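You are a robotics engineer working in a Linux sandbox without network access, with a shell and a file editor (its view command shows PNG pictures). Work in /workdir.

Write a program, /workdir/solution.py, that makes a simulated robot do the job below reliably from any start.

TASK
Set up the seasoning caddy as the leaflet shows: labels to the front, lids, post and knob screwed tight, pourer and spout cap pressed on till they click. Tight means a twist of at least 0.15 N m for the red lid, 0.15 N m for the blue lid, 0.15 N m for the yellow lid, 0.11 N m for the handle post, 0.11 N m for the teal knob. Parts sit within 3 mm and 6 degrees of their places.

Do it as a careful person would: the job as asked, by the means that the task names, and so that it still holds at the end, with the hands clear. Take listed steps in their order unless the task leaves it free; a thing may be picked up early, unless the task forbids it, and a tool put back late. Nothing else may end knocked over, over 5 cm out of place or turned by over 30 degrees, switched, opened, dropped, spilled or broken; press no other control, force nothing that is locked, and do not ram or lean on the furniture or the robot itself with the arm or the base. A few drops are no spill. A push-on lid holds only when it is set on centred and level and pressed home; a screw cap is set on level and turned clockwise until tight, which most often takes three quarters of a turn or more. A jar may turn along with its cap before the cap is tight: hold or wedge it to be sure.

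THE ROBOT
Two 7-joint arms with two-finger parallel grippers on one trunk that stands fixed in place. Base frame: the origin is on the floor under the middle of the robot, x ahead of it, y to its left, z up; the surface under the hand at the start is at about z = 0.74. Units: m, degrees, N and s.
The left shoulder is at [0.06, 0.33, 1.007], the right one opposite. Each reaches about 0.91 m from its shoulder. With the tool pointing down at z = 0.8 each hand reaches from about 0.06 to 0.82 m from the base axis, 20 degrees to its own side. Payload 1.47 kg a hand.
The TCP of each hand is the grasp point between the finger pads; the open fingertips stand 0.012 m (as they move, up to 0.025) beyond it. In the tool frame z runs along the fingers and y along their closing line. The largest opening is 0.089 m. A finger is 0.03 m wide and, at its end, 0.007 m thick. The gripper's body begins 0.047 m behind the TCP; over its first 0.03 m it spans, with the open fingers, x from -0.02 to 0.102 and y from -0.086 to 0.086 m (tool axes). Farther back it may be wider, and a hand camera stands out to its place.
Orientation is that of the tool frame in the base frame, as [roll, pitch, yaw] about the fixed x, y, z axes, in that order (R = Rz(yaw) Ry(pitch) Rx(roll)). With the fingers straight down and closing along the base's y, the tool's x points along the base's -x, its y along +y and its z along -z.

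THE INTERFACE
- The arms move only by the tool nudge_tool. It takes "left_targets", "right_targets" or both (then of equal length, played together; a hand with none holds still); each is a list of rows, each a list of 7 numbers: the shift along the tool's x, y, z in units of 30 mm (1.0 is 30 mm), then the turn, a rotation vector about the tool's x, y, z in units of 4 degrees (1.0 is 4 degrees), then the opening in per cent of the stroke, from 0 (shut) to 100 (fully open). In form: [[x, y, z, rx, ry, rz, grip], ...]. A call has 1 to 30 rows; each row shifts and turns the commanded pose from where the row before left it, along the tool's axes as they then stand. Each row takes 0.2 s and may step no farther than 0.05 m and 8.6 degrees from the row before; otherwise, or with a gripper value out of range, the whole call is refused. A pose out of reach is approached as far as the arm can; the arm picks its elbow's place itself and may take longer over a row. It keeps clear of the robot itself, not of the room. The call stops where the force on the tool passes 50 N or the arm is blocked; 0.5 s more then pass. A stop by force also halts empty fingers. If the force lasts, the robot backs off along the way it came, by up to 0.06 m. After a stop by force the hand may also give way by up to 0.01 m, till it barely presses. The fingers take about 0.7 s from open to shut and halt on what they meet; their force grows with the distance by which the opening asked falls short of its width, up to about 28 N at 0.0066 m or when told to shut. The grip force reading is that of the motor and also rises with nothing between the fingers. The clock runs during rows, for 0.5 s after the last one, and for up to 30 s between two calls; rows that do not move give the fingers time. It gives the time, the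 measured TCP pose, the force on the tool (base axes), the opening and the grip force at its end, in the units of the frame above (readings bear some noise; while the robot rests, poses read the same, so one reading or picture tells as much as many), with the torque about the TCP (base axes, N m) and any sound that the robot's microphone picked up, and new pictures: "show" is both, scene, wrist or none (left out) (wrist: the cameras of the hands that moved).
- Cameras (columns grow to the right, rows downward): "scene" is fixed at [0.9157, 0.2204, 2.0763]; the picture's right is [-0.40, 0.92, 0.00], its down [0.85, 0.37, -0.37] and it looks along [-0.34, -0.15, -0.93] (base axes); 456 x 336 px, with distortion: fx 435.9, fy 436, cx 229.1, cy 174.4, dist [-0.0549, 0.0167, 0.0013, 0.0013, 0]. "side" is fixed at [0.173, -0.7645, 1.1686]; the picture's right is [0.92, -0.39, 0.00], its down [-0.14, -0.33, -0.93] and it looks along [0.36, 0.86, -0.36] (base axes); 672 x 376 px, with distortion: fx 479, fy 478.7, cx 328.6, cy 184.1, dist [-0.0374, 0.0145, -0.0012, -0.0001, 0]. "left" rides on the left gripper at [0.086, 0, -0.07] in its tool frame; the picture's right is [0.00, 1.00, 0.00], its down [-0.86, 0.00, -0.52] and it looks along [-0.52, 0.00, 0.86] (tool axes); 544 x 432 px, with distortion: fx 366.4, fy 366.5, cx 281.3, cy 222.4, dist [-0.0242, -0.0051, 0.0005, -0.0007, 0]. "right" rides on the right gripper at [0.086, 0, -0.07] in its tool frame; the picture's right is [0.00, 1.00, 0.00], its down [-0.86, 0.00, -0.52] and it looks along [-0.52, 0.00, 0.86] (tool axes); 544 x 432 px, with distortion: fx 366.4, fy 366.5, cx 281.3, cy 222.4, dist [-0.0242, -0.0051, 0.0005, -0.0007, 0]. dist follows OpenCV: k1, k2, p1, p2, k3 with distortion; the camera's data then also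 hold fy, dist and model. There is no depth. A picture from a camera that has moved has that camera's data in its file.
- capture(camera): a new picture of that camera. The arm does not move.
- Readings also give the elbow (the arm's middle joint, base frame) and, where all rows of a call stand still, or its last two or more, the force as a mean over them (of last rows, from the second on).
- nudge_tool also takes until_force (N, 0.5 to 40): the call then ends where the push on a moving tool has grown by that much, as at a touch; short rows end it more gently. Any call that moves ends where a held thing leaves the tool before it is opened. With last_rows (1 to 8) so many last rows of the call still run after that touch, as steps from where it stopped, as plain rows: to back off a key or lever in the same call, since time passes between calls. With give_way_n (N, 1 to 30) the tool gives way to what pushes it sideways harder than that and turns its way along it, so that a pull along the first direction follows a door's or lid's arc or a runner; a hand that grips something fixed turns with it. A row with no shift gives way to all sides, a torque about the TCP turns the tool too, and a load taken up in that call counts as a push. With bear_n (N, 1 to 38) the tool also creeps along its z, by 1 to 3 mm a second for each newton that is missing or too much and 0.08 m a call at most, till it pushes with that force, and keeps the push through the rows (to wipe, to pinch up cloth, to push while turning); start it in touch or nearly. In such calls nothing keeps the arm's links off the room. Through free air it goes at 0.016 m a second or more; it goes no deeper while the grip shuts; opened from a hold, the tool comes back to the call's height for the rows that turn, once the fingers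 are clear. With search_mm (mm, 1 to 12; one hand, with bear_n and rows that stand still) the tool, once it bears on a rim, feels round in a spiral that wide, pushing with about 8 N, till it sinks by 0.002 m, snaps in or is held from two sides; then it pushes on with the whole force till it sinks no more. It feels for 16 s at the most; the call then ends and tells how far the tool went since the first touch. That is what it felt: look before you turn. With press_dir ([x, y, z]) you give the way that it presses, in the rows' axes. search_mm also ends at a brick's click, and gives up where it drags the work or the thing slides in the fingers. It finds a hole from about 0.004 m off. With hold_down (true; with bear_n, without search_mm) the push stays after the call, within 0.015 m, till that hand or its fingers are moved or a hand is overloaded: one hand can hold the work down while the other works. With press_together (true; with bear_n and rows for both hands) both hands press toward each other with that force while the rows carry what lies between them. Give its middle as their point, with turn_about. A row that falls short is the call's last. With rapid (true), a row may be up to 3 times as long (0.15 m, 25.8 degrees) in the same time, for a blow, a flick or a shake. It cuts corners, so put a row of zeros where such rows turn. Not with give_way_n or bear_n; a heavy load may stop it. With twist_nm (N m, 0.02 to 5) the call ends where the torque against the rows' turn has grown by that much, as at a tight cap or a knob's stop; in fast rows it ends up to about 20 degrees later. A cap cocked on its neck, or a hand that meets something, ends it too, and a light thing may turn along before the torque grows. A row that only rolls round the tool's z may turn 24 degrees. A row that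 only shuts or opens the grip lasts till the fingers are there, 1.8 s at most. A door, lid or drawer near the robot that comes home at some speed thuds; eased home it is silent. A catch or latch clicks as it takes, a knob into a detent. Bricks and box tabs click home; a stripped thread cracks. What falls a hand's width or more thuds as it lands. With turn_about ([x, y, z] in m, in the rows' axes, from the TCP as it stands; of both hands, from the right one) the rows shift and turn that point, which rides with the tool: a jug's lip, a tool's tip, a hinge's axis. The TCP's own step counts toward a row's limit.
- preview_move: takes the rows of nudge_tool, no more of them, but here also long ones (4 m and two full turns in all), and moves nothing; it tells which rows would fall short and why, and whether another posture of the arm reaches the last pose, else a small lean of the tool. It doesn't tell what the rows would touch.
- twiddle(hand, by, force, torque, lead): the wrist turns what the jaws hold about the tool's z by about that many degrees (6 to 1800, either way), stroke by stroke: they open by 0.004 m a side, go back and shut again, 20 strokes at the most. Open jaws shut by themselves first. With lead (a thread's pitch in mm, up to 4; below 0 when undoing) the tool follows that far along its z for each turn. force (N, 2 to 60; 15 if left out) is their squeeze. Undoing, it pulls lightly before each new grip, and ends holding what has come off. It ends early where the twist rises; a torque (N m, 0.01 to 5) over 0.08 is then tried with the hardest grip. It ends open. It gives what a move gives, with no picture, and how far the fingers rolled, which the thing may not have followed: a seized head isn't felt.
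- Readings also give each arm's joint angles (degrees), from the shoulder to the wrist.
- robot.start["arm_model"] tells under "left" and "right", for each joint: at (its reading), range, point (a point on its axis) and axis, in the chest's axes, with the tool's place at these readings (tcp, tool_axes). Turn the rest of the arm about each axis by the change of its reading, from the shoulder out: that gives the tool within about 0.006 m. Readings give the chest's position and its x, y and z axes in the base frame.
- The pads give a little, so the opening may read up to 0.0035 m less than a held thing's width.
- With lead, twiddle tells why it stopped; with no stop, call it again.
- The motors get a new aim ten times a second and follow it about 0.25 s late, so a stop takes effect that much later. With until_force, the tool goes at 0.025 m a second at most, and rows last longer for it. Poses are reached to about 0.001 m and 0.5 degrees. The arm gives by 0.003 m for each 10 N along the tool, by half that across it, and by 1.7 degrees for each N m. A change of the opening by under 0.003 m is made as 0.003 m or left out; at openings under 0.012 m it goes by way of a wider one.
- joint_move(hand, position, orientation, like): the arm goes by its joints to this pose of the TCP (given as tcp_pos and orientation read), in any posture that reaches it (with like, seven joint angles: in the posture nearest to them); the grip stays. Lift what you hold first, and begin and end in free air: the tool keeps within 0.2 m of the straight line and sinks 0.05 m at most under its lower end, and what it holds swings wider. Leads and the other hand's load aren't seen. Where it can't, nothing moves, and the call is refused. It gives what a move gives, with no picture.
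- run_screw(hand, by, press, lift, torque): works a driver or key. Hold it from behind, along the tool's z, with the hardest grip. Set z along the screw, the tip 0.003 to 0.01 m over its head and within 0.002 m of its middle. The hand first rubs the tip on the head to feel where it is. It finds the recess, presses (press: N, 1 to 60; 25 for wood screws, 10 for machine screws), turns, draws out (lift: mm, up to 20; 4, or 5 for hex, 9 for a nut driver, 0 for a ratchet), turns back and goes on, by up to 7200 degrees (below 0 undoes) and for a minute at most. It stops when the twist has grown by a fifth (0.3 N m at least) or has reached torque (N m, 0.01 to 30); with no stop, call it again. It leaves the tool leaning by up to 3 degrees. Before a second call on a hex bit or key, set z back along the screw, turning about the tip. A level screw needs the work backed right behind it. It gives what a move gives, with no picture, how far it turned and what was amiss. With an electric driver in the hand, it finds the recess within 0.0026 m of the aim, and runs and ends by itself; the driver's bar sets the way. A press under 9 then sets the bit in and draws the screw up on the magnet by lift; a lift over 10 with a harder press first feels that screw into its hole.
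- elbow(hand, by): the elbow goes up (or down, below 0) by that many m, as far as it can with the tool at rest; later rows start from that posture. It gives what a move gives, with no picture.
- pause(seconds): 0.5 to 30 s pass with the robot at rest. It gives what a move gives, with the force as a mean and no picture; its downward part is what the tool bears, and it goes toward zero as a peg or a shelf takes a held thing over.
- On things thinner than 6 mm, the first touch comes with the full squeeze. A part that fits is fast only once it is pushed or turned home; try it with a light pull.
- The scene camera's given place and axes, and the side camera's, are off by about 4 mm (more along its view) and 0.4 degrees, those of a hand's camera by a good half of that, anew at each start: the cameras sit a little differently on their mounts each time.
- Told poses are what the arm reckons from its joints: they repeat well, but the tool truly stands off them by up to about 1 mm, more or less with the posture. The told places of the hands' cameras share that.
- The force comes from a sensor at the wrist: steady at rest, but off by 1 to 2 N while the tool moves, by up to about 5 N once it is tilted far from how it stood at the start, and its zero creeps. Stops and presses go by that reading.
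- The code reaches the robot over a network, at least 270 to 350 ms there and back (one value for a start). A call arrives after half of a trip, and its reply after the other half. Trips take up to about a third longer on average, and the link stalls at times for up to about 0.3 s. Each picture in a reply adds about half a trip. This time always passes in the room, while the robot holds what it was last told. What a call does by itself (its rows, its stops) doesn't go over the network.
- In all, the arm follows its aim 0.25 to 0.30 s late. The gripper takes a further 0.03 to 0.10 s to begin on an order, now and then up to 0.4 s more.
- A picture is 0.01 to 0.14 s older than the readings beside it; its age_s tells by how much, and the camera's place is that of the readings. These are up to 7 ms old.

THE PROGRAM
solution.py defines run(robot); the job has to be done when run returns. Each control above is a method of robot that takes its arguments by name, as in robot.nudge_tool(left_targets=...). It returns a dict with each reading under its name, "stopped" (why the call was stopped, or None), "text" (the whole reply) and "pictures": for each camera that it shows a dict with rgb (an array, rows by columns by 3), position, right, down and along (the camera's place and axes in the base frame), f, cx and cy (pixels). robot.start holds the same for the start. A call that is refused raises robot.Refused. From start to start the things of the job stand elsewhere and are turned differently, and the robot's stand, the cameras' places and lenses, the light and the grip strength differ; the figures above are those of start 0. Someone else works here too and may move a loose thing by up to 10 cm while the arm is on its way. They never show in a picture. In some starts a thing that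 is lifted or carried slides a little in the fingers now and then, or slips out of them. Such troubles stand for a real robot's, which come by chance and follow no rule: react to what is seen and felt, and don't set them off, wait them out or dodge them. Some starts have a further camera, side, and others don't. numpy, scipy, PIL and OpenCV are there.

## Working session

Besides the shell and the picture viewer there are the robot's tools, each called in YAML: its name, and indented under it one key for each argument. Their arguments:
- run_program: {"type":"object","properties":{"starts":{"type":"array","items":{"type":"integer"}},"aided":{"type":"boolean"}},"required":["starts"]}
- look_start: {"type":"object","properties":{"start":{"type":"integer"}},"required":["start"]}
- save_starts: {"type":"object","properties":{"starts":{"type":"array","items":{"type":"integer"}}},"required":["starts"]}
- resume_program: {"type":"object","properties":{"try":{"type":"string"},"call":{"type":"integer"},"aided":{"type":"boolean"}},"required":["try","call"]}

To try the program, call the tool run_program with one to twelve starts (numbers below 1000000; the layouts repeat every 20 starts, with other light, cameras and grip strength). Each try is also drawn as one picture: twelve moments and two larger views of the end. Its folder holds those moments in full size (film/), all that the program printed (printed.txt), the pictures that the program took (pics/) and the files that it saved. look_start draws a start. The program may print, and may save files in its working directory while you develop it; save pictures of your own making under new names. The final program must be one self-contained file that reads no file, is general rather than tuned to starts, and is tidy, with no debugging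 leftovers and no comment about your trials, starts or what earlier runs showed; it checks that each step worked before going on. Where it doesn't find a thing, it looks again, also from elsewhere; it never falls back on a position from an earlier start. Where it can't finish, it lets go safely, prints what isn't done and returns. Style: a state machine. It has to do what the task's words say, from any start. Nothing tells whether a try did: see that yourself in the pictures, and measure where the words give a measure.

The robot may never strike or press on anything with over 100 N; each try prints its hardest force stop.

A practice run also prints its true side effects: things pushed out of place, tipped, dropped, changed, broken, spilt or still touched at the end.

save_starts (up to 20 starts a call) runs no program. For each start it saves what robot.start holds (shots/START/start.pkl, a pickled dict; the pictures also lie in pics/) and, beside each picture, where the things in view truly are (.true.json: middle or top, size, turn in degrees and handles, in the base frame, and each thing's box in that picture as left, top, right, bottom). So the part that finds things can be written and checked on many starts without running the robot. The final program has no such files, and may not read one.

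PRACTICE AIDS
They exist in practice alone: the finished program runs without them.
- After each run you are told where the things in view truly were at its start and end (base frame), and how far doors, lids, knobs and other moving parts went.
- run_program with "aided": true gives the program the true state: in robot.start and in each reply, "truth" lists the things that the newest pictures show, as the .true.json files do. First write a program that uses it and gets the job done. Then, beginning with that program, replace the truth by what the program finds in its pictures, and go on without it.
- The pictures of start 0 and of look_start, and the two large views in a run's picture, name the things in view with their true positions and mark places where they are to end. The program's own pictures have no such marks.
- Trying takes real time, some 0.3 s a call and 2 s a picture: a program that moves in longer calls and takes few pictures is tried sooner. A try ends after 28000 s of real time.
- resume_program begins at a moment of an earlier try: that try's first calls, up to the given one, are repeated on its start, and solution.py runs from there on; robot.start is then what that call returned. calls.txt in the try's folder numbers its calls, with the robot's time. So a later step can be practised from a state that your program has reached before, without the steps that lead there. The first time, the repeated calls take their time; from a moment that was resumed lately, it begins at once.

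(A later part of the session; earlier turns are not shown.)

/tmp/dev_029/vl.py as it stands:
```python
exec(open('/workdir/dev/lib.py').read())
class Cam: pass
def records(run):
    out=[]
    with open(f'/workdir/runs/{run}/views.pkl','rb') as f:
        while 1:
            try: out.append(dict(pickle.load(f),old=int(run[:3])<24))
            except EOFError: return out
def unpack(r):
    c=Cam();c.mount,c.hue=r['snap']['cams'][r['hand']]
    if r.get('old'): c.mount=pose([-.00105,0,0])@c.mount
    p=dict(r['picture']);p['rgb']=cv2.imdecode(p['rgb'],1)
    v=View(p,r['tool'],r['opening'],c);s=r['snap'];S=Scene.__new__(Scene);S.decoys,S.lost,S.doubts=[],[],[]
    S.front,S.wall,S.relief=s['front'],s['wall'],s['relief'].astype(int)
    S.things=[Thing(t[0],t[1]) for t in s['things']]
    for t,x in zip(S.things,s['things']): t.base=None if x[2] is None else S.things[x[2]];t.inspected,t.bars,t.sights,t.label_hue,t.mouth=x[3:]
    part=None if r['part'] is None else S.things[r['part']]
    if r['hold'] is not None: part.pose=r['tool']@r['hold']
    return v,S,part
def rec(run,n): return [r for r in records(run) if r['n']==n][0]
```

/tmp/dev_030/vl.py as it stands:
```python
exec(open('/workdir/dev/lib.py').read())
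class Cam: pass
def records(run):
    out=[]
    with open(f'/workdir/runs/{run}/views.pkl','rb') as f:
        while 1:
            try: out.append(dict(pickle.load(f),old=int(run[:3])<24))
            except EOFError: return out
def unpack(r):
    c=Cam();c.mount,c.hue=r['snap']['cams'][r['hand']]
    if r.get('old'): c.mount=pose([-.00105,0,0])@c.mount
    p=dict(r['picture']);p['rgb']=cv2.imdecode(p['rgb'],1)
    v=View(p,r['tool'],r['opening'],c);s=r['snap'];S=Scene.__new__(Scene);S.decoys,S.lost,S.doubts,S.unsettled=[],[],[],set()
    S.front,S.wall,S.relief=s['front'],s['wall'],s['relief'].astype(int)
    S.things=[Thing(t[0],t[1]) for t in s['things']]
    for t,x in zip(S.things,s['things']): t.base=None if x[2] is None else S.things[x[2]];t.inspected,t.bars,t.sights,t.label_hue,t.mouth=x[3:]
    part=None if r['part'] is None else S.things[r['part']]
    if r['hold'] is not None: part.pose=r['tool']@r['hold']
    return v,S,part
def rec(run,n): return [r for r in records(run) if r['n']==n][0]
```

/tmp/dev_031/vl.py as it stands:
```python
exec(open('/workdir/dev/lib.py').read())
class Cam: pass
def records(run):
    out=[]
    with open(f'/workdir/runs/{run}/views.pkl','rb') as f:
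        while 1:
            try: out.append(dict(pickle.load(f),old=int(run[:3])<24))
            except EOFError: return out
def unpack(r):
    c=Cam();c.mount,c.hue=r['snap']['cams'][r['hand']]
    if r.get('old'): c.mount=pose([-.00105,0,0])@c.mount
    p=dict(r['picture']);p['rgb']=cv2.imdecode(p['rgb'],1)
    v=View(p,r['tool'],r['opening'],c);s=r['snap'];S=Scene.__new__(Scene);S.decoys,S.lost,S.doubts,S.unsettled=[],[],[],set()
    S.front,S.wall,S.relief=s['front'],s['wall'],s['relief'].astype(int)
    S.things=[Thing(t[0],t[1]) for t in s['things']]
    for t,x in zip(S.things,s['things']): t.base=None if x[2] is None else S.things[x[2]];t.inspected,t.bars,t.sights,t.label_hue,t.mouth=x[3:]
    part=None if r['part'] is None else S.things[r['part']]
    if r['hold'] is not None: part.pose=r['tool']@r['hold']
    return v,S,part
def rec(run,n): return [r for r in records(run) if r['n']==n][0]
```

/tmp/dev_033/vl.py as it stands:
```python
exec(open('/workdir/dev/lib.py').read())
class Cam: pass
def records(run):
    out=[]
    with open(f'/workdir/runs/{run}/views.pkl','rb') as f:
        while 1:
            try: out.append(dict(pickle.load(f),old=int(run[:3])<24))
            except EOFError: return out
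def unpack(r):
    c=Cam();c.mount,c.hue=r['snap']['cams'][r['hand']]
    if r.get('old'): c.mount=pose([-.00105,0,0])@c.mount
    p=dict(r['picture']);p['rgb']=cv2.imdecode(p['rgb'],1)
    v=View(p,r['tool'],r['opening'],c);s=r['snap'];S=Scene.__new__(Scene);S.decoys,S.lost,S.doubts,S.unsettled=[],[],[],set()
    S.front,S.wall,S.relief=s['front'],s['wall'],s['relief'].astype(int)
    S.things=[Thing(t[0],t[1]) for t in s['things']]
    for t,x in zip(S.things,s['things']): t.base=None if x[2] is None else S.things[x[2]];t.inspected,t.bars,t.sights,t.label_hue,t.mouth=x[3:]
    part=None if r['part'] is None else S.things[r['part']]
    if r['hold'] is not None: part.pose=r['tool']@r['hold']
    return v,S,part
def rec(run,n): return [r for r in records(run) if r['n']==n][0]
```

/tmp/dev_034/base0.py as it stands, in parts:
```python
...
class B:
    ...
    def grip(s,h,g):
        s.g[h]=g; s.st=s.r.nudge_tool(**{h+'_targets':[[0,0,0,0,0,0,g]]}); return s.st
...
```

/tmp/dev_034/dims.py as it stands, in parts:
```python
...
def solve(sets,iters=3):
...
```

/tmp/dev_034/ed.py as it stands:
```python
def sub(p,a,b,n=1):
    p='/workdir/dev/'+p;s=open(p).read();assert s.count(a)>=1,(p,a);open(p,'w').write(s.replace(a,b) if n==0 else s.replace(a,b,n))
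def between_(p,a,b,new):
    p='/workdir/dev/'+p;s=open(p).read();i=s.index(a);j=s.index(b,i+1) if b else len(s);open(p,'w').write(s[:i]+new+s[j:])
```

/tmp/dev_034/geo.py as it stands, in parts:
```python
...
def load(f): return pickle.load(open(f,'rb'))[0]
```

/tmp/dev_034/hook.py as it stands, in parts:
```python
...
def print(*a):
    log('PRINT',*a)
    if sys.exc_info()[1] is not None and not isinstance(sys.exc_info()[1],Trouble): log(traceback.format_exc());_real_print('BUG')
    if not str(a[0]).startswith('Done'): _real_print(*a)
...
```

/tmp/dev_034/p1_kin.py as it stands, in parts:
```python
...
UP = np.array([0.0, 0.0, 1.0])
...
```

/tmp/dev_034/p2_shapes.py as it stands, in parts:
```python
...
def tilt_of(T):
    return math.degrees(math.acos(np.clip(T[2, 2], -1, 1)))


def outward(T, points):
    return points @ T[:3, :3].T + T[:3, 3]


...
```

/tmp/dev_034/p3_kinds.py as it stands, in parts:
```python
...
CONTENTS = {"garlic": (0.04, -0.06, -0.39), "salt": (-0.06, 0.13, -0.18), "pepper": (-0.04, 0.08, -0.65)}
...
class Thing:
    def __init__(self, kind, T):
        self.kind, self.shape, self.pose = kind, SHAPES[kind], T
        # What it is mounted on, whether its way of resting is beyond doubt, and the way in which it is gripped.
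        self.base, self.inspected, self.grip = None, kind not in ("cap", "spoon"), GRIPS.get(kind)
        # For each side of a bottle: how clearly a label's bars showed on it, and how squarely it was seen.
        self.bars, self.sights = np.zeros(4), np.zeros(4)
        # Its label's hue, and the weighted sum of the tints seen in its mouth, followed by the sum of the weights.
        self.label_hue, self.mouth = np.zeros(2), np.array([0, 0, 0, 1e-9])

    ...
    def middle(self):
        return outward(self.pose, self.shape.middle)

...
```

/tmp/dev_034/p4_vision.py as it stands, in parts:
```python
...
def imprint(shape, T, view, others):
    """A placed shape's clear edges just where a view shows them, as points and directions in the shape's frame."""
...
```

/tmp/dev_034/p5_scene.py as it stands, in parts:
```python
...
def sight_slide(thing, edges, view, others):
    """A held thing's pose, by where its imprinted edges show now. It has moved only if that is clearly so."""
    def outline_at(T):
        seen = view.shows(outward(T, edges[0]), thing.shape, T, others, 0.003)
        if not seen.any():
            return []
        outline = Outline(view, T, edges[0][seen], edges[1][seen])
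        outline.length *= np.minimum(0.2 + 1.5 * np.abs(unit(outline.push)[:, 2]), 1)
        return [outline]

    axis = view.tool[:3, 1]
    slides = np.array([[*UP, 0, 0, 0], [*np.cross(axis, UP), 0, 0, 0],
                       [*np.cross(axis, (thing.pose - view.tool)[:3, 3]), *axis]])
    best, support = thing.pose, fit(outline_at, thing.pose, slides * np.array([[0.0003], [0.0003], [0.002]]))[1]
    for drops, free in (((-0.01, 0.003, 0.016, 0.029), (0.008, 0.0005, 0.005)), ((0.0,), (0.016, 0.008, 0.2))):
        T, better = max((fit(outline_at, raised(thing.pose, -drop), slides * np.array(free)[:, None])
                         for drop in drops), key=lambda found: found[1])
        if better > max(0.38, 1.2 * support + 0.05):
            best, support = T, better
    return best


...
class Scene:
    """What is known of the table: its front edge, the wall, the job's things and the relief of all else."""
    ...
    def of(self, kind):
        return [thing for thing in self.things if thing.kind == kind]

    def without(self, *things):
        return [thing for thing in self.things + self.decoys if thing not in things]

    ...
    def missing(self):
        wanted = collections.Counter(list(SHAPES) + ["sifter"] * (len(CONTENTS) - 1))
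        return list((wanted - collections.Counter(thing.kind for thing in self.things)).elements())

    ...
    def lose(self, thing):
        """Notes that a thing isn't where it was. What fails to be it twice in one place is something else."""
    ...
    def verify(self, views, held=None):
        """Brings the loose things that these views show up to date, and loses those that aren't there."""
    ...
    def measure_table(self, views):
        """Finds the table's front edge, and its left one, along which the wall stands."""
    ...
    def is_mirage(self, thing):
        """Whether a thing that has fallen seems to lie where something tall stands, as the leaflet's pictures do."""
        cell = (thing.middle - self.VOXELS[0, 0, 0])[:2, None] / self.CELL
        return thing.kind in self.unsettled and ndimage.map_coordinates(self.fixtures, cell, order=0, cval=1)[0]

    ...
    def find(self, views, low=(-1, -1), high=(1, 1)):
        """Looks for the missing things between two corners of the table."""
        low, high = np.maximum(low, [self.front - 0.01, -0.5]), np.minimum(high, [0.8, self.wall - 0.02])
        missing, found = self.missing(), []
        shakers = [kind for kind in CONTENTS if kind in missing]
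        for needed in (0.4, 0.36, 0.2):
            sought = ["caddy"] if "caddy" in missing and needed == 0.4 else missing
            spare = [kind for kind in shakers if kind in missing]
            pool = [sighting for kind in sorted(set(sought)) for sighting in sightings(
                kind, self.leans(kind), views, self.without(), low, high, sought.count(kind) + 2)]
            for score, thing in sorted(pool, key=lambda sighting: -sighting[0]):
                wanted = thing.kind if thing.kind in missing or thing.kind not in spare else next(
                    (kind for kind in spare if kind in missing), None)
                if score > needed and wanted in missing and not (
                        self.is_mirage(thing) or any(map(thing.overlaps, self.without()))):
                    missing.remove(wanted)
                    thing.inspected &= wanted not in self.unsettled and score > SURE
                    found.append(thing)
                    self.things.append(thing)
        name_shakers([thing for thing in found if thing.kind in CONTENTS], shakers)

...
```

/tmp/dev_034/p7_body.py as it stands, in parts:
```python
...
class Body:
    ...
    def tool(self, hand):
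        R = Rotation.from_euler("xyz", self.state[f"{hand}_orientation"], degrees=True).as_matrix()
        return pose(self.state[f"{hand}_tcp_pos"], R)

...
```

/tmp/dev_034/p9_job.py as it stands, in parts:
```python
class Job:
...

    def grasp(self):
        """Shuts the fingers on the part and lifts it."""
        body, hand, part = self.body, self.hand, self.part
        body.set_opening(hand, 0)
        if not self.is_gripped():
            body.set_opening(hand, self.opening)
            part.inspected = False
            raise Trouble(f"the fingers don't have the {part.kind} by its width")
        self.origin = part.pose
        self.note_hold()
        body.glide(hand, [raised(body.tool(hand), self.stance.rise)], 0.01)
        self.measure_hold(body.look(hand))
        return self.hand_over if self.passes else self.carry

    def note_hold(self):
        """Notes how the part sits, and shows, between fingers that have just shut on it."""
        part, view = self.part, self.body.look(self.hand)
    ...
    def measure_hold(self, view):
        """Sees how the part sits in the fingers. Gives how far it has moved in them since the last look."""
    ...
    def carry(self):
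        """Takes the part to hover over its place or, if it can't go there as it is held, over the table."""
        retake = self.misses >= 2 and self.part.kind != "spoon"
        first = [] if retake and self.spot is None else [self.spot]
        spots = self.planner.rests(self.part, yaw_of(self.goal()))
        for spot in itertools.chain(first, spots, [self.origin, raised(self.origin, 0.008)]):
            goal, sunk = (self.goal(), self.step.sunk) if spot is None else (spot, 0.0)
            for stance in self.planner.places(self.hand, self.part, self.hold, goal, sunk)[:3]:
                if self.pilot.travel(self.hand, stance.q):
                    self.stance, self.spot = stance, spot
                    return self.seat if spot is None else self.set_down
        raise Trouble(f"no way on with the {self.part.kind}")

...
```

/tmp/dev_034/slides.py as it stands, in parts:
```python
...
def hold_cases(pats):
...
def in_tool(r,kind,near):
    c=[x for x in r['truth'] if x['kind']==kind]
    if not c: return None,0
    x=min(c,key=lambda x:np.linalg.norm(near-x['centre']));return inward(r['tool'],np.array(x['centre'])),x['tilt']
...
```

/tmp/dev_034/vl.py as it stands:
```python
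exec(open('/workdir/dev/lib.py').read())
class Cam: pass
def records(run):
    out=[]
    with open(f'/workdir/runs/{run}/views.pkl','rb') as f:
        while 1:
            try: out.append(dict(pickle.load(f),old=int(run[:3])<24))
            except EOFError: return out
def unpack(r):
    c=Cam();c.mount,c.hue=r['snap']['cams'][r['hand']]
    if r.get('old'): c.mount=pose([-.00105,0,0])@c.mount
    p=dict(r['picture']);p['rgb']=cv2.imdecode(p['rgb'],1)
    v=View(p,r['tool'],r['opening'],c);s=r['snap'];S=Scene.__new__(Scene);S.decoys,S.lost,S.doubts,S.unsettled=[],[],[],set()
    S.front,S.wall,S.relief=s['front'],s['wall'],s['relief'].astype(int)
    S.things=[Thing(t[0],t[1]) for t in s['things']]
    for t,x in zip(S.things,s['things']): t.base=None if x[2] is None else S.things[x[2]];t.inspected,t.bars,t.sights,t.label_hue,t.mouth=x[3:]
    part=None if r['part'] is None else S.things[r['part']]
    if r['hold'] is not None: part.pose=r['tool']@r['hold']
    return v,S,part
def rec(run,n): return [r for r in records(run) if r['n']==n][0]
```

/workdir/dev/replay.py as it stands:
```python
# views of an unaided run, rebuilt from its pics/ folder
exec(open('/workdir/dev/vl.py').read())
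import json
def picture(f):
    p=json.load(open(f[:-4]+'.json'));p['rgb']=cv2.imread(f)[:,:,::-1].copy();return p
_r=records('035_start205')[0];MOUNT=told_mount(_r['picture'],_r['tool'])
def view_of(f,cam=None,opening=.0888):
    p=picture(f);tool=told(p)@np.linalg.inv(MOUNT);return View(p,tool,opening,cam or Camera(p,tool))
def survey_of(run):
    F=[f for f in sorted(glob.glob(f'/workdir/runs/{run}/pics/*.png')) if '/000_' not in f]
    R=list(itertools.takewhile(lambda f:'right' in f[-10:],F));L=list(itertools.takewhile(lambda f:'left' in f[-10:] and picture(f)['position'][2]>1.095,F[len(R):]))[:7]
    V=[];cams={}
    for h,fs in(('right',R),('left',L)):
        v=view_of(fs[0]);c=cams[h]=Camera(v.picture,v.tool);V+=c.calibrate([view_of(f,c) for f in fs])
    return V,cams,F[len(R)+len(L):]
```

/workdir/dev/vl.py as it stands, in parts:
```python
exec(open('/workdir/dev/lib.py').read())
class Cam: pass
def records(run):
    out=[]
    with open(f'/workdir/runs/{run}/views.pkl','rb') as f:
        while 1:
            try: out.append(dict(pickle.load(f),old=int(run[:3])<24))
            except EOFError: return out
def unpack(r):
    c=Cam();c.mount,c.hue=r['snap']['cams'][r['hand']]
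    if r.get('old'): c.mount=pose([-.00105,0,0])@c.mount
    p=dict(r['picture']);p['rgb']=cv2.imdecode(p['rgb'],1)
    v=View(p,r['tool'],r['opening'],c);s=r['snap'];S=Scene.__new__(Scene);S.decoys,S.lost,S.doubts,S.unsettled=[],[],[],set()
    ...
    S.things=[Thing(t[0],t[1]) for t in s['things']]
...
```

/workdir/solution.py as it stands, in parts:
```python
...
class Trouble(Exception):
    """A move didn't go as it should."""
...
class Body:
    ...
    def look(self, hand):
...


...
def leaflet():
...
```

View /workdir/pics/m.png

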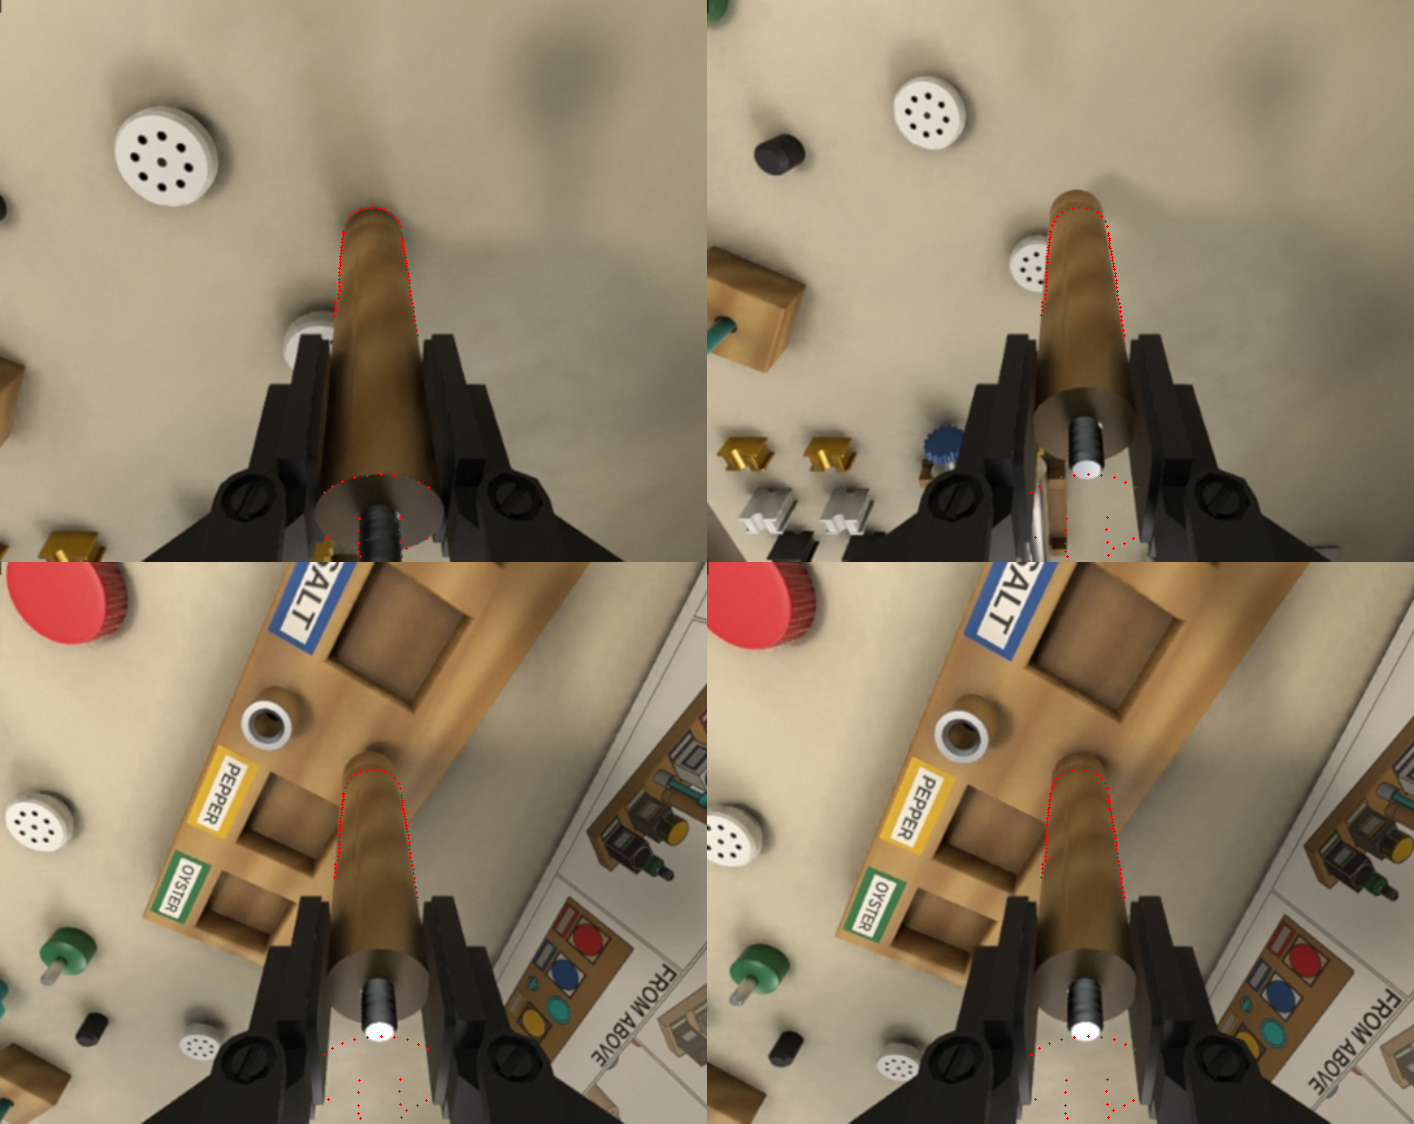

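```bash
cd /workdir; export OMP_NUM_THREADS=1 OPENBLAS_NUM_THREADS=1; cat > /tmp/s2.py <<'E'
exec(open('/workdir/dev/vl.py').read())
R=records('035_start208')
g=[r for r in R if r['state']=='grasp' and r['hold'] is None][0]
v,S,p=unpack(g)
hold=np.linalg.solve(v.tool,p.pose);hold[1,3]-=outward(hold,p.grip.height*UP)[1]
E=imprint(p.shape,v.tool@hold,v,S.without(p))
_fit=fit
def fit(o,T,f):
    T2,s=_fit(o,T,f);print('   start dz %.1f -> dz %.1f support %.2f'%((T-P0)[2,3]*1e3,(T2-P0)[2,3]*1e3,s));return T2,s
for r in R:
    if r['n'] in(71,75,79):
        v,S,p=unpack(r);p.pose=P0=v.tool@hold;print(r['n']);sight_slide(p,E,v,S.without(p))
E
python3 /tmp/s2.py; ls data/ | head -50
```

```text
71
   start dz 0.0 -> dz 0.0 support 0.14
   start dz 10.0 -> dz 10.7 support 0.15
   start dz -3.0 -> dz -0.1 support 0.14
   start dz -16.0 -> dz -22.8 support 0.37
   start dz -29.0 -> dz -22.8 support 0.38
   start dz 0.0 -> dz -7.1 support 0.24
75
   start dz 0.0 -> dz 0.0 support 0.11
   start dz 10.0 -> dz 2.6 support 0.08
   start dz -3.0 -> dz -2.4 support 0.10
   start dz -16.0 -> dz -22.8 support 0.35
   start dz -29.0 -> dz -22.8 support 0.35
   start dz 0.0 -> dz -6.5 support 0.16
79
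   start dz 0.0 -> dz 0.0 support 0.21
   start dz 10.0 -> dz 5.2 support 0.20
   start dz -3.0 -> dz -4.8 support 0.29
   start dz -16.0 -> dz -23.0 support 0.58
   start dz -29.0 -> dz -23.1 support 0.59
   start dz 0.0 -> dz -6.3 support 0.24
bowls.pkl
cal.pkl
cands0.pkl
cands10.pkl
colours.pkl
drops_030.pkl
holdcases.pkl
labels0.pkl
labels1.pkl
scene0.pkl
scene1.pkl
scene10.pkl
scene11.pkl
scene12.pkl
scene13.pkl
scene14.pkl
scene15.pkl
scene16.pkl
scene17.pkl
scene18.pkl
scene19.pkl
scene2.pkl
scene3.pkl
scene4.pkl
scene5.pkl
scene6.pkl
scene7.pkl
scene8.pkl
scene9.pkl
spoon.pkl
spoon2.pkl
survey0.pkl
survey1.pkl
survey10.pkl
survey11.pkl
survey12.pkl
survey13.pkl
survey14.pkl
survey15.pkl
survey16.pkl
survey17.pkl
survey18.pkl
survey19.pkl
survey2.pkl
survey3.pkl
survey4.pkl
survey5.pkl
survey6.pkl
survey7.pkl
survey8.pkl
dev/tslide.py:2:C=pickle.load(open('/workdir/data/holdcases.pkl','rb'))[int(sys.argv[1])::2];n=0
```

```bash
cd /workdir; export OMP_NUM_THREADS=1 OPENBLAS_NUM_THREADS=1; cat > dev/tslide.py <<'E'
# offline: supports of sight_slide's guesses against the true slides -> /tmp/slide_N.pkl
exec(open('/workdir/dev/slides.py').read().split("if __name__")[0])
runs=sorted(os.path.basename(d) for p in ('025*','026*','029*','030*','031*','032*','033*','035*') for d in glob.glob('/workdir/runs/'+p))[int(sys.argv[1])::2]
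_fit=fit;L=[]
def fit(o,T,f):
    r=_fit(o,T,f);L.append(r);return r
out=[]
for run,g,later in hold_cases(runs):
    v,S,p=unpack(g);k=p.kind
    if k=='spoon' or tilt_of(p.pose)>10: continue
    hold=np.linalg.solve(v.tool,p.pose);hold[1,3]-=outward(hold,p.grip.height*UP)[1]
    E=imprint(p.shape,v.tool@hold,v,S.without(p));p0,_=in_tool(g,k,v.tool[:3,3])
    if p0 is None or E is None: continue
    m0=outward(hold,p.shape.middle);w0=g['opening']
    for r in later[:5]:
        if r['state'] not in('grasp','seat','set_down','feel_in') or abs(r['opening']-w0)>.003: continue
        v,S,p=unpack(r);p.pose=v.tool@hold;t,tilt=in_tool(r,p.kind,v.tool[:3,3])
        if t is None or p.kind!=k: continue
        L.clear();sight_slide(p,E,v,S.without(p))
        out.append(dict(run=run,n=r['n'],kind=k,state=r['state'],true=(t-p0)*1e3,tilt=tilt,fits=[((outward(np.linalg.solve(v.tool,T),p.shape.middle)-m0)*1e3,tilt_of(T),s) for T,s in L]))
pickle.dump(out,open('/tmp/slide_%s.pkl'%sys.argv[1],'wb'));print(len(out))
E
(time python3 dev/tslide.py 0) > /tmp/o0 2>&1 & (time python3 dev/tslide.py 1) > /tmp/o1 2>&1; wait; cat /tmp/o0 /tmp/o1
```

```text
1014

real	1m6.770s
user	1m4.457s
sys	0m1.315s
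974

real	1m4.887s
user	1m2.212s
sys	0m1.482s
```

```bash
cd /workdir; cat > /tmp/s3.py <<'E'
import pickle,numpy as np
np.set_printoptions(suppress=True,linewidth=200)
O=pickle.load(open('/tmp/slide_0.pkl','rb'))+pickle.load(open('/tmp/slide_1.pkl','rb'))
def decide(o,rule):
    best=o['fits'][0]
    for grp in (o['fits'][1:5],o['fits'][5:]):
        c=max(grp,key=lambda f:f[2])
        if rule(c[2],best[2]): best=c
    return best
rules={'old':lambda b,s:b>max(.38,1.2*s+.05),'.3':lambda b,s:b>max(.3,1.2*s+.05),'.3/2x':lambda b,s:b>max(.3,1.2*s+.05,min(.38,2*s)),'.25/2x':lambda b,s:b>max(.25,1.2*s+.05,min(.38,2*s)),'lin':lambda b,s:b>max(.22+.6*s,1.2*s+.05)}
for n,r in rules.items():
    fp=fn=tp=0
    for o in O:
        e=decide(o,r)[0];err=np.linalg.norm(e-o['true']);moved=np.linalg.norm(o['true'])>3
        if err>3: 
            if moved: fn+=1
            else: fp+=1
        elif moved: tp+=1
    print(n,'tp',tp,'fn',fn,'fp',fp,len(O))
for o in O:
    ds=[decide(o,r) for r in rules.values()]
    errs=[np.linalg.norm(d[0]-o['true']) for d in ds]
    if max(errs)>3: print(o['run'],o['n'],o['kind'],o['state'],'true',o['true'].round(),o['tilt'],'s0 %.2f'%o['fits'][0][2],'best %.2f'%max(f[2] for f in o['fits'][1:5]),max(o['fits'][1:5],key=lambda f:f[2])[0].round(),'sw %.2f'%o['fits'][5][2],np.round(errs))
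E
python3 /tmp/s3.py
```

```text
old tp 58 fn 22 fp 1 1988
.3 tp 68 fn 12 fp 1 1988
.3/2x tp 67 fn 13 fp 1 1988
.25/2x tp 69 fn 11 fp 1 1988
lin tp 68 fn 12 fp 1 1988
025_start28 221 sifter seat true [-0.  1.  6.] 4 s0 0.08 best 0.36 [-0. -0.  5.] sw 0.34 [6. 1. 1. 1. 1.]
025_start37 229 sifter seat true [ 0. -0.  4.] 5 s0 0.07 best 0.30 [0. 0. 3.] sw 0.29 [4. 4. 4. 1. 1.]
025_start37 241 sifter seat true [-0. -0.  4.] 5 s0 0.09 best 0.37 [0. 0. 3.] sw 0.36 [4. 1. 1. 1. 1.]
025_start37 248 sifter set_down true [ 0. -0.  4.] 6 s0 0.06 best 0.34 [-0. -0.  4.] sw 0.32 [4. 1. 1. 1. 1.]
025_start37 593 post seat true [-0. -0. 23.] 0 s0 0.29 best 0.37 [ 1. -0. 22.] sw 0.28 [23. 23. 23. 23. 23.]
025_start37 610 post set_down true [-12.   2.  23.] 13 s0 0.16 best 0.27 [ -0.   0. -11.] sw 0.21 [26. 26. 26. 26. 26.]
026_start28 217 garlic seat true [ 3. -1.  0.] 0 s0 0.57 best 0.57 [ 0.  0. -0.] sw 0.58 [3. 3. 3. 3. 3.]
030_start68 487 garlic set_down true [  1.   0. -23.] 5 s0 0.09 best 0.13 [ -0.   0. -10.] sw 0.26 [23. 23. 23. 14. 23.]
030_start68 537 garlic seat true [  2.  -0. -16.] 2 s0 0.15 best 0.25 [ 0. -0. -4.] sw 0.36 [17.  7.  7.  7.  7.]
030_start68 543 garlic seat true [  1.  -0. -18.] 2 s0 0.15 best 0.26 [ 0.  0. -5.] sw 0.35 [18.  8.  8.  8.  8.]
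030_start70 94 cruet grasp true [ 1. -0. 24.] 0 s0 0.08 best 0.35 [ 0. -0. 25.] sw 0.27 [24.  1.  1.  1.  1.]
030_start70 99 cruet set_down true [ 0. -1. 24.] 0 s0 0.11 best 0.35 [-0. -0. 25.] sw 0.21 [24.  1.  1.  1.  1.]
035_start208 71 post grasp true [ 0. -0. 22.] 1 s0 0.14 best 0.38 [-0. -0. 23.] sw 0.24 [22.  1.  1.  1.  1.]
035_start208 75 post seat true [ 0. -1. 23.] 1 s0 0.11 best 0.35 [-0. -0. 23.] sw 0.16 [23.  1.  1.  1.  1.]
025_start38 137 cruet seat true [-0.  0. 27.] 0 s0 0.17 best 0.32 [-0. -0. 24.] sw 0.29 [27.  3. 27. 27. 27.]
025_start38 141 cruet seat true [ 0.  1. 27.] 1 s0 0.17 best 0.26 [ 0. -0. 21.] sw 0.26 [27. 27. 27. 27. 27.]
025_start38 146 cruet seat true [-0. -0. 27.] 0 s0 0.15 best 0.28 [ 0. -0. 24.] sw 0.20 [27. 27. 27. 27. 27.]
025_start38 153 cruet seat true [-0.  0. 27.] 1 s0 0.12 best 0.32 [ 0.  0. 24.] sw 0.22 [27.  3.  3.  3.  3.]
025_start38 158 cruet seat true [-0.  0. 26.] 1 s0 0.14 best 0.30 [ 1. -0. 23.] sw 0.22 [26. 26. 26.  3. 26.]
026_start7 105 garlic seat true [ 0. -3. -1.] 0 s0 0.68 best 0.69 [-0. -0.  0.] sw 0.68 [3. 3. 3. 3. 3.]
030_start61 1207 post feel_in true [-2. -0. -0.] 4 s0 0.21 best 0.46 [ -0.   0. -15.] sw 0.52 [14. 14. 14. 14. 14.]
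030_start65 75 pepper seat true [-4. -1.  0.] 0 s0 0.63 best 0.64 [-0.  0. -0.] sw 0.64 [4. 4. 4. 4. 4.]
032_start107 158 salt set_down true [-3. -0. -7.] 3 s0 0.13 best 0.36 [-1.  0. -8.] sw 0.21 [8. 2. 2. 2. 2.]
```

```bash
cd /workdir; sed -i "s/^rules=.*/rules={'old':lambda b,s:b>max(.38,1.2*s+.05),'.3':lambda b,s:b>max(.3,1.2*s+.05),'.27':lambda b,s:b>max(.27,1.2*s+.05),'.25':lambda b,s:b>max(.25,1.2*s+.05),'.2':lambda b,s:b>max(.2,1.2*s+.05)}/" /tmp/s3.py; cat >> /tmp/s3.py <<'E'
print('still cases, lowest supports')
L=sorted([o for o in O if np.linalg.norm(o['true'])<1.5],key=lambda o:o['fits'][0][2])
for o in L[:14]: print(o['run'],o['n'],o['kind'],o['state'],np.round([f[2] for f in o['fits']],2))
E
python3 /tmp/s3.py
```

```text
old tp 58 fn 22 fp 1 1988
.3 tp 68 fn 12 fp 1 1988
.27 tp 71 fn 9 fp 1 1988
.25 tp 71 fn 9 fp 1 1988
.2 tp 71 fn 9 fp 1 1988
025_start28 221 sifter seat true [-0.  1.  6.] 4 s0 0.08 best 0.36 [-0. -0.  5.] sw 0.34 [6. 1. 1. 1. 1.]
025_start37 229 sifter seat true [ 0. -0.  4.] 5 s0 0.07 best 0.30 [0. 0. 3.] sw 0.29 [4. 4. 1. 1. 1.]
025_start37 241 sifter seat true [-0. -0.  4.] 5 s0 0.09 best 0.37 [0. 0. 3.] sw 0.36 [4. 1. 1. 1. 1.]
025_start37 248 sifter set_down true [ 0. -0.  4.] 6 s0 0.06 best 0.34 [-0. -0.  4.] sw 0.32 [4. 1. 1. 1. 1.]
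025_start37 593 post seat true [-0. -0. 23.] 0 s0 0.29 best 0.37 [ 1. -0. 22.] sw 0.28 [23. 23. 23. 23. 23.]
025_start37 610 post set_down true [-12.   2.  23.] 13 s0 0.16 best 0.27 [ -0.   0. -11.] sw 0.21 [26. 26. 35. 35. 35.]
026_start28 217 garlic seat true [ 3. -1.  0.] 0 s0 0.57 best 0.57 [ 0.  0. -0.] sw 0.58 [3. 3. 3. 3. 3.]
030_start68 487 garlic set_down true [  1.   0. -23.] 5 s0 0.09 best 0.13 [ -0.   0. -10.] sw 0.26 [23. 23. 23. 14. 14.]
030_start68 537 garlic seat true [  2.  -0. -16.] 2 s0 0.15 best 0.25 [ 0. -0. -4.] sw 0.36 [17.  7.  7.  7.  7.]
030_start68 543 garlic seat true [  1.  -0. -18.] 2 s0 0.15 best 0.26 [ 0.  0. -5.] sw 0.35 [18.  8.  8. 13. 13.]
030_start70 94 cruet grasp true [ 1. -0. 24.] 0 s0 0.08 best 0.35 [ 0. -0. 25.] sw 0.27 [24.  1.  1.  1.  1.]
030_start70 99 cruet set_down true [ 0. -1. 24.] 0 s0 0.11 best 0.35 [-0. -0. 25.] sw 0.21 [24.  1.  1.  1.  1.]
035_start208 71 post grasp true [ 0. -0. 22.] 1 s0 0.14 best 0.38 [-0. -0. 23.] sw 0.24 [22.  1.  1.  1.  1.]
035_start208 75 post seat true [ 0. -1. 23.] 1 s0 0.11 best 0.35 [-0. -0. 23.] sw 0.16 [23.  1.  1.  1.  1.]
025_start38 137 cruet seat true [-0.  0. 27.] 0 s0 0.17 best 0.32 [-0. -0. 24.] sw 0.29 [27.  3.  3.  3.  3.]
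025_start38 141 cruet seat true [ 0.  1. 27.] 1 s0 0.17 best 0.26 [ 0. -0. 21.] sw 0.26 [27. 27. 27.  6.  6.]
025_start38 146 cruet seat true [-0. -0. 27.] 0 s0 0.15 best 0.28 [ 0. -0. 24.] sw 0.20 [27. 27.  3.  3.  3.]
025_start38 153 cruet seat true [-0.  0. 27.] 1 s0 0.12 best 0.32 [ 0.  0. 24.] sw 0.22 [27.  3.  3.  3.  3.]
025_start38 158 cruet seat true [-0.  0. 26.] 1 s0 0.14 best 0.30 [ 1. -0. 23.] sw 0.22 [26. 26.  3.  3.  3.]
026_start7 105 garlic seat true [ 0. -3. -1.] 0 s0 0.68 best 0.69 [-0. -0.  0.] sw 0.68 [3. 3. 3. 3. 3.]
030_start61 1207 post feel_in true [-2. -0. -0.] 4 s0 0.21 best 0.46 [ -0.   0. -15.] sw 0.52 [14. 14. 14. 14. 14.]
030_start65 75 pepper seat true [-4. -1.  0.] 0 s0 0.63 best 0.64 [-0.  0. -0.] sw 0.64 [4. 4. 4. 4. 4.]
032_start107 158 salt set_down true [-3. -0. -7.] 3 s0 0.13 best 0.36 [-1.  0. -8.] sw 0.21 [8. 2. 2. 2. 2.]
still cases, lowest supports
026_start1 360 pourer seat [0.26 0.51 0.5  0.38 0.19 0.61]
033_start114 133 garlic seat [0.3  0.25 0.3  0.24 0.27 0.3 ]
033_start114 128 garlic grasp [0.32 0.27 0.26 0.22 0.19 0.18]
025_start34 117 garlic seat [0.32 0.28 0.33 0.21 0.33 0.39]
026_start34 119 garlic seat [0.35 0.32 0.34 0.31 0.33 0.49]
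030_start61 537 yellow lid set_down [0.35 0.12 0.37 0.15 0.15 0.38]
026_start38 174 salt grasp [0.36 0.2  0.26 0.23 0.1  0.38]
026_start19 146 salt grasp [0.36 0.3  0.36 0.21 0.17 0.35]
026_start38 152 cruet grasp [0.37 0.34 0.44 0.19 0.2  0.48]
030_start61 153 cruet seat [0.37 0.28 0.39 0.19 0.21 0.37]
026_start12 98 pepper grasp [0.37 0.38 0.44 0.19 0.16 0.59]
030_start61 122 cruet grasp [0.38 0.31 0.36 0.16 0.16 0.38]
026_start19 71 cruet grasp [0.38 0.29 0.45 0.22 0.16 0.46]
026_start34 114 garlic grasp [0.38 0.2  0.38 0.22 0.29 0.36]
```

```bash
cd /workdir; cat > /tmp/e.py <<'E'
exec(open('/workdir/dev/ed.py').read())
sub('p5_scene.py','if better > max(0.38, 1.2 * support + 0.05):','if better > max(0.27, 1.2 * support + 0.05):')
sub('p5_scene.py','''        """Whether a thing that has fallen seems to lie where something tall stands, as the leaflet's pictures do."""
''','''        """Whether a post is really the spoon's wooden block, or a fallen thing really a picture on the leaflet."""
        if thing.kind == "post" and any(np.linalg.norm((thing.middle - spoon.middle)[:2]) < 0.04
                                        for spoon in self.of("spoon") if not spoon.lies):
            return True
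''')
sub('p5_scene.py','''        """Looks for the missing things between two corners of the table."""
        low, high = np.maximum(low, [self.front - 0.01, -0.5])''','''        """Looks for the missing things between two corners of the table: the caddy first, and the post last."""
        low, high = np.maximum(low, [self.front + 0.01, -0.5])''')
sub('p5_scene.py','''            sought = ["caddy"] if "caddy" in missing and needed == 0.4 else missing
''','''            sought = ["caddy"] if "caddy" in missing and needed == 0.4 else [
                kind for kind in missing if kind != "post" or needed == 0.2]
''')
sub('p5_scene.py','key=lambda sighting: -sighting[0]):','key=lambda sighting: (sighting[1].kind == "post", -sighting[0])):')
sub('p3_kinds.py','''        # For each side of a bottle''','''        # Whether the fingers have once shut on it in vain.
        self.eluded = False
        # For each side of a bottle''')
sub('p9_job.py','''            part.inspected = False
            raise Trouble(f"the fingers don't''','''            if part.eluded:
                self.scene.lose(part)
            part.inspected, part.eluded = False, True
            raise Trouble(f"the fingers don't''')
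sub('p9_job.py','''        self.origin = part.pose
''','''        self.origin, part.eluded = part.pose, False
''')
sub('p9_job.py','''        """Shuts the fingers on the part and lifts it."""''','''        """Shuts the fingers on the part and lifts it. If it slides far in them, it goes back to be taken anew."""''')
sub('p9_job.py','''        self.measure_hold(body.look(hand))
        return self.hand_over if self.passes else self.carry
''','''        self.measure_hold(body.look(hand))
        if self.is_held_badly():
            self.spot, self.passes = self.origin, False
        return self.hand_over if self.passes else self.carry
''')
sub('p9_job.py','''    def grasp(self):''','''    def is_held_badly(self):
        """Whether a part that can be set down has slid far in the fingers, or missed its seat twice."""
        return self.part.kind != "spoon" and (self.slid > 0.012 or self.misses >= 2)

    def grasp(self):''')
sub('p9_job.py','''        retake = self.misses >= 2 and self.part.kind != "spoon"
        first = [] if retake and self.spot is None else [self.spot]
''','''        first = [] if self.is_held_badly() and self.spot is None else [self.spot]
''')
E
python3 /tmp/e.py; ./build.sh; awk 'length>120' solution.py; cat dev/tsurvey.py; cat /tmp/t5.py
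```

```text
2304 solution.py
# survey regression on the saved aided runs: true and best false score of each kind
exec(open('/workdir/dev/vl.py').read())
runs=[d[5:] for d in sorted(glob.glob('runs/029_*')+glob.glob('runs/03*_*')) if os.path.exists(d+'/views.pkl')]
def survey_views(run):
    R=[]
    with open(f'/workdir/runs/{run}/views.pkl','rb') as f:
        while 1:
            r=pickle.load(f)
            if r['state']!='survey': break
            R.append(r)
    V=[];T={}
    for x in R:
        x['snap']['cams']=r['snap']['cams'];V.append(unpack(x)[0])
        for t in x['truth']: T[t['kind'],tuple(np.round(t['centre'],2))]=t
    return V,list(T.values())
_s=sightings;POOL=[]
def sightings(kind,*a):
    r=list(_s(kind,*a));POOL.append([(s,t.kind,t.middle) for s,t in r]);return r
if __name__=='__main__':
  k,n=map(int,sys.argv[1:3])
  for run in runs[k::n]:
    V,T=survey_views(run);POOL.clear();S=Scene();S.measure_table(V);S.find(V);S.verify(V)
    off=lambda kind,m:min([np.linalg.norm(m-t['centre']) for t in T if t['kind']==kind or kind in CONTENTS and t['kind'] in CONTENTS] or [1])
    o=['WRONG '+t.kind for t in S.things if min([np.linalg.norm(t.middle-x['centre']) for x in T if x['kind']==t.kind] or [1])>.012]+['MISSING '+m for m in S.missing()]
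    sc={}
    for p in POOL:
        for s,kind,m in p:
            a=sc.setdefault(kind,[0,0]);i=int(off(kind,m)>.012);a[i]=max(a[i],s)
    print(run,o,' '.join('%s %.2f/%.2f'%(k,*a) for k,a in sc.items() if a[0]<a[1]+.15 or a[0]<.4),flush=True)
exec(open('/workdir/dev/replay.py').read())
V,cams,rest=survey_of('034_start205')
S=Scene();S.measure_table(V);S.find(V);S.verify(V)
post=S.of('post')[0];oth=[t for t in S.things if t.kind=='caddy']
for likely,T in likely_places('post',resting('post'),V,oth,[.36,-.5],[.8,.5],3):
    T2,sup=fit(lambda at:outlines(post.shape,at,V,oth),T,on_table(.007))
    print(T[:2,3],T2[:2,3].round(3)*1e3,'likely %.2f support %.2f agree %.2f shown %.2f table %.2f'%(likely,sup,*agreement(post.shape,T2,V,oth),table_round(Thing('post',T2),V,oth)))
print('survey refit',S.refit(post,V))
for n in (495,497,508,512,516,518):
    v=view_of(f'runs/034_start205/pics/{n}_right.png',cams['right'],.0888 if n in(508,512) else .0425)
    s=S.refit(post,[v]);print(n,'%.2f'%s,post.middle*1e3,agreement(post.shape,post.pose,[v],S.without(post)))
```

```bash
cd /workdir; export OMP_NUM_THREADS=1 OPENBLAS_NUM_THREADS=1; cat > /tmp/t6.py <<'E'
exec(open('/workdir/dev/replay.py').read())
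k=int(sys.argv[1])
for run in sorted(os.path.basename(d) for d in glob.glob('runs/034_*'))[k::2]:
    V,cams,rest=survey_of(run)
    S=Scene();S.measure_table(V);S.find(V);S.verify(V)
    print(run,len(V),S.missing(),[(t.kind,tuple(np.round(t.middle[:2]*1e3).astype(int).tolist())) for t in S.things if t.kind in('post','spoon','cap')],flush=True)
E
python3 /tmp/t6.py 0 > /tmp/o0 2>&1 & python3 /tmp/t6.py 1 > /tmp/o1 2>&1; wait; cat /tmp/o0 /tmp/o1
```

```text
034_start200 13 ['pepper'] [('cap', (516, -172)), ('spoon', (521, -388)), ('post', (537, -122))]
034_start202 13 [] [('cap', (545, -72)), ('spoon', (479, -314)), ('post', (626, -278))]
034_start204 13 [] [('cap', (348, -121)), ('spoon', (503, -276)), ('post', (653, -150))]
034_start206 13 [] [('cap', (408, -150)), ('spoon', (560, -351)), ('post', (679, -251))]
034_start208 13 [] [('cap', (382, -208)), ('spoon', (326, -307)), ('post', (544, -225))]
034_start210 13 [] [('cap', (287, -131)), ('spoon', (291, -296)), ('post', (540, -155))]
034_start201 13 [] [('cap', (405, -103)), ('spoon', (320, -318)), ('post', (605, -224))]
034_start203 13 [] [('cap', (453, -197)), ('spoon', (302, -302)), ('post', (541, -138))]
034_start205 13 [] [('cap', (432, -35)), ('spoon', (485, -255)), ('post', (687, -16))]
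034_start207 13 [] [('cap', (437, -50)), ('spoon', (364, -299)), ('post', (572, -241))]
034_start209 13 [] [('spoon', (338, -278)), ('cap', (298, -111)), ('post', (506, -191))]
034_start211 13 [] [('cap', (259, -86)), ('spoon', (365, -340)), ('post', (557, -202))]
```

```bash
cd /workdir; export OMP_NUM_THREADS=1 OPENBLAS_NUM_THREADS=1; head -12 dev/lib.py; cat runs/034_start200/printed.txt | head -20; ls runs/034_start200/pics | head -50 | tr '\n' ' '; cat > /tmp/t7.py <<'E'
exec(open('/workdir/dev/replay.py').read())
V,cams,rest=survey_of('034_start200')
_s=sightings
def sightings(kind,*a):
    r=list(_s(kind,*a))
    if kind in CONTENTS or kind=='post': print(kind,[('%.2f'%s,tuple(np.round(t.middle[:2]*1e3).astype(int).tolist())) for s,t in r])
    return r
S=Scene();S.measure_table(V);print(S.front,S.wall);S.find(V);print([(t.kind,tuple(np.round(t.middle[:2]*1e3).astype(int).tolist())) for t in S.things]);S.verify(V);print(S.missing(),[t.kind for t in S.lost])
E
python3 /tmp/t7.py
```

```text
import glob,sys,os
sys.path.insert(0,'/workdir/dev')
for f in sorted(glob.glob('/workdir/dev/p[0-9]_*.py')): exec(compile(open(f).read(),f,'exec'))
from data import *
from show import mont
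np.set_printoptions(precision=2,suppress=True,linewidth=170)
def toolof(st,h): return pose(st[h+'_tcp_pos'],Rotation.from_euler('xyz',st[h+'_orientation'],degrees=True).as_matrix())
class TT:
    def __init__(s,kind,T): s.kind=s.name=kind;s.shape=SHAPES[kind];s.pose=T
def true_things(T):
    out=[]
    for t in T:
Trouble in 'plan': no way to take the salt to its place
Done: garlic on the caddy.
Done: salt on the caddy.
Done: cruet on the caddy.
Done: pepper on the caddy.
Done: sifter on the pepper.
Done: sifter on the garlic.
Done: sifter on the salt.
Done: blue lid on the salt.
Done: yellow lid on the pepper.
Done: red lid on the garlic.
Done: pourer on the cruet.
Done: cap on the pourer.
Done: post on the caddy.
Done: knob on the post.
Done: spoon on the caddy.
The caddy is set up.
000_left.json 000_left.png 000_right.json 000_right.png 000_scene.json 000_scene.png 000_side.json 000_side.png 009_right.json 009_right.png 014_right.json 014_right.png 019_right.json 019_right.png 024_right.json 024_right.png 029_right.json 029_right.png 034_right.json 034_right.png 035_left.json 035_left.png 045_left.json 045_left.png 050_left.json 050_left.png 055_left.json 055_left.png 062_left.json 062_left.png 068_left.json 068_left.png 073_left.json 073_left.png 078_left.json 078_left.png 085_left.json 085_left.png 089_left.json 089_left.png 094_left.json 094_left.png 099_left.json 099_left.png 103_left.json 103_left.png 112_right.json 112_right.png 116_right.json 116_right.png 0.3490000000000002 0.4960000000000007
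garlic [('0.49', (407, 265)), ('0.06', (484, -496)), ('0.18', (564, -125))]
pepper [('0.15', (430, -490)), ('0.13', (488, -490)), ('0.16', (363, -32))]
salt [('0.22', (763, 230)), ('0.14', (768, 163)), ('0.11', (758, 138))]
pepper [('0.15', (430, -490)), ('0.13', (488, -490)), ('0.16', (363, -32))]
post [('0.54', (537, -122)), ('0.30', (619, -150)), ('0.28', (634, -146))]
salt [('0.22', (763, 230)), ('0.14', (768, 163)), ('0.11', (758, 138))]
[('caddy', (633, 4)), ('sifter', (464, -205)), ('red lid', (457, -75)), ('yellow lid', (474, 101)), ('blue lid', (446, -1)), ('sifter', (523, -37)), ('knob', (581, -267)), ('cap', (515, -173)), ('sifter', (496, 293)), ('pourer', (585, -199)), ('garlic', (407, 265)), ('spoon', (521, -388)), ('cruet', (631, 252)), ('salt', (763, 230)), ('post', (537, -122))]
['pepper'] []
```

```bash
cd /workdir; ls runs/034_start200/ runs/034_start200/film | head -40; ls shots | head -30; python3 - <<'E'
import json,glob
for f in glob.glob('/workdir/shots/0/pics/*scene*.true.json'):
    d=json.load(open(f));print(str(d)[:200])
    for t in (d if isinstance(d,list) else d.get('things',[])): print(t.get('name'),t.get('centre') or t.get('middle'))
E
```

```text
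runs/034_start200/:
calls.txt
film
film.png
pics
printed.txt
solution.py

runs/034_start200/film:
00_0s.png
01_43s.png
02_91s.png
03_161s.png
04_236s.png
05_385s.png
06_538s.png
07_823s.png
08_976s.png
09_1148s.png
10_1443s.png
11_1763s.png
0
1
10
11
12
13
14
15
16
17
18
19
2
3
4
5
6
7
8
9
{'time_s': 0.0, 'things': [{'name': 'bamboo caddy base', 'centre': [0.631, 0.003, 0.769], 'size': [0.32, 0.11, 0.058], 'yaw': -91.0, 'tilt': 0, 'foot_top_z': [0.74, 0.798], 'box': [145, 191, 252, 266]
bamboo caddy base [0.631, 0.003, 0.769]
garlic shaker [0.404, 0.266, 0.783]
sifter top [0.494, 0.294, 0.748]
salt shaker [0.53, 0.221, 0.783]
sifter top [0.521, -0.037, 0.748]
pepper shaker [0.502, 0.423, 0.783]
sifter top [0.461, -0.206, 0.748]
oyster sauce cruet [0.629, 0.253, 0.796]
teal spice spoon [0.521, -0.386, 0.802]
red lid [0.454, -0.076, 0.752]
blue lid [0.444, -0.001, 0.752]
yellow lid [0.472, 0.101, 0.752]
green pourer [0.585, -0.201, 0.759]
black spout cap [0.515, -0.174, 0.751]
handle post [0.535, -0.123, 0.811]
teal knob [0.58, -0.268, 0.757]
```

```bash
cd /workdir; python3 - <<'E'
import cv2,numpy as np
fs=['035_left','045_left','050_left','055_left','062_left','068_left','073_left','078_left','085_left']
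ims=[cv2.imread(f'runs/034_start200/pics/{f}.png') for f in fs]
m=np.vstack([np.hstack(ims[i:i+3]) for i in (0,3,6)])
cv2.imwrite('pics/m.png',cv2.resize(m,None,fx=.85,fy=.85,interpolation=cv2.INTER_AREA))
E
```

```text
(no output)
```

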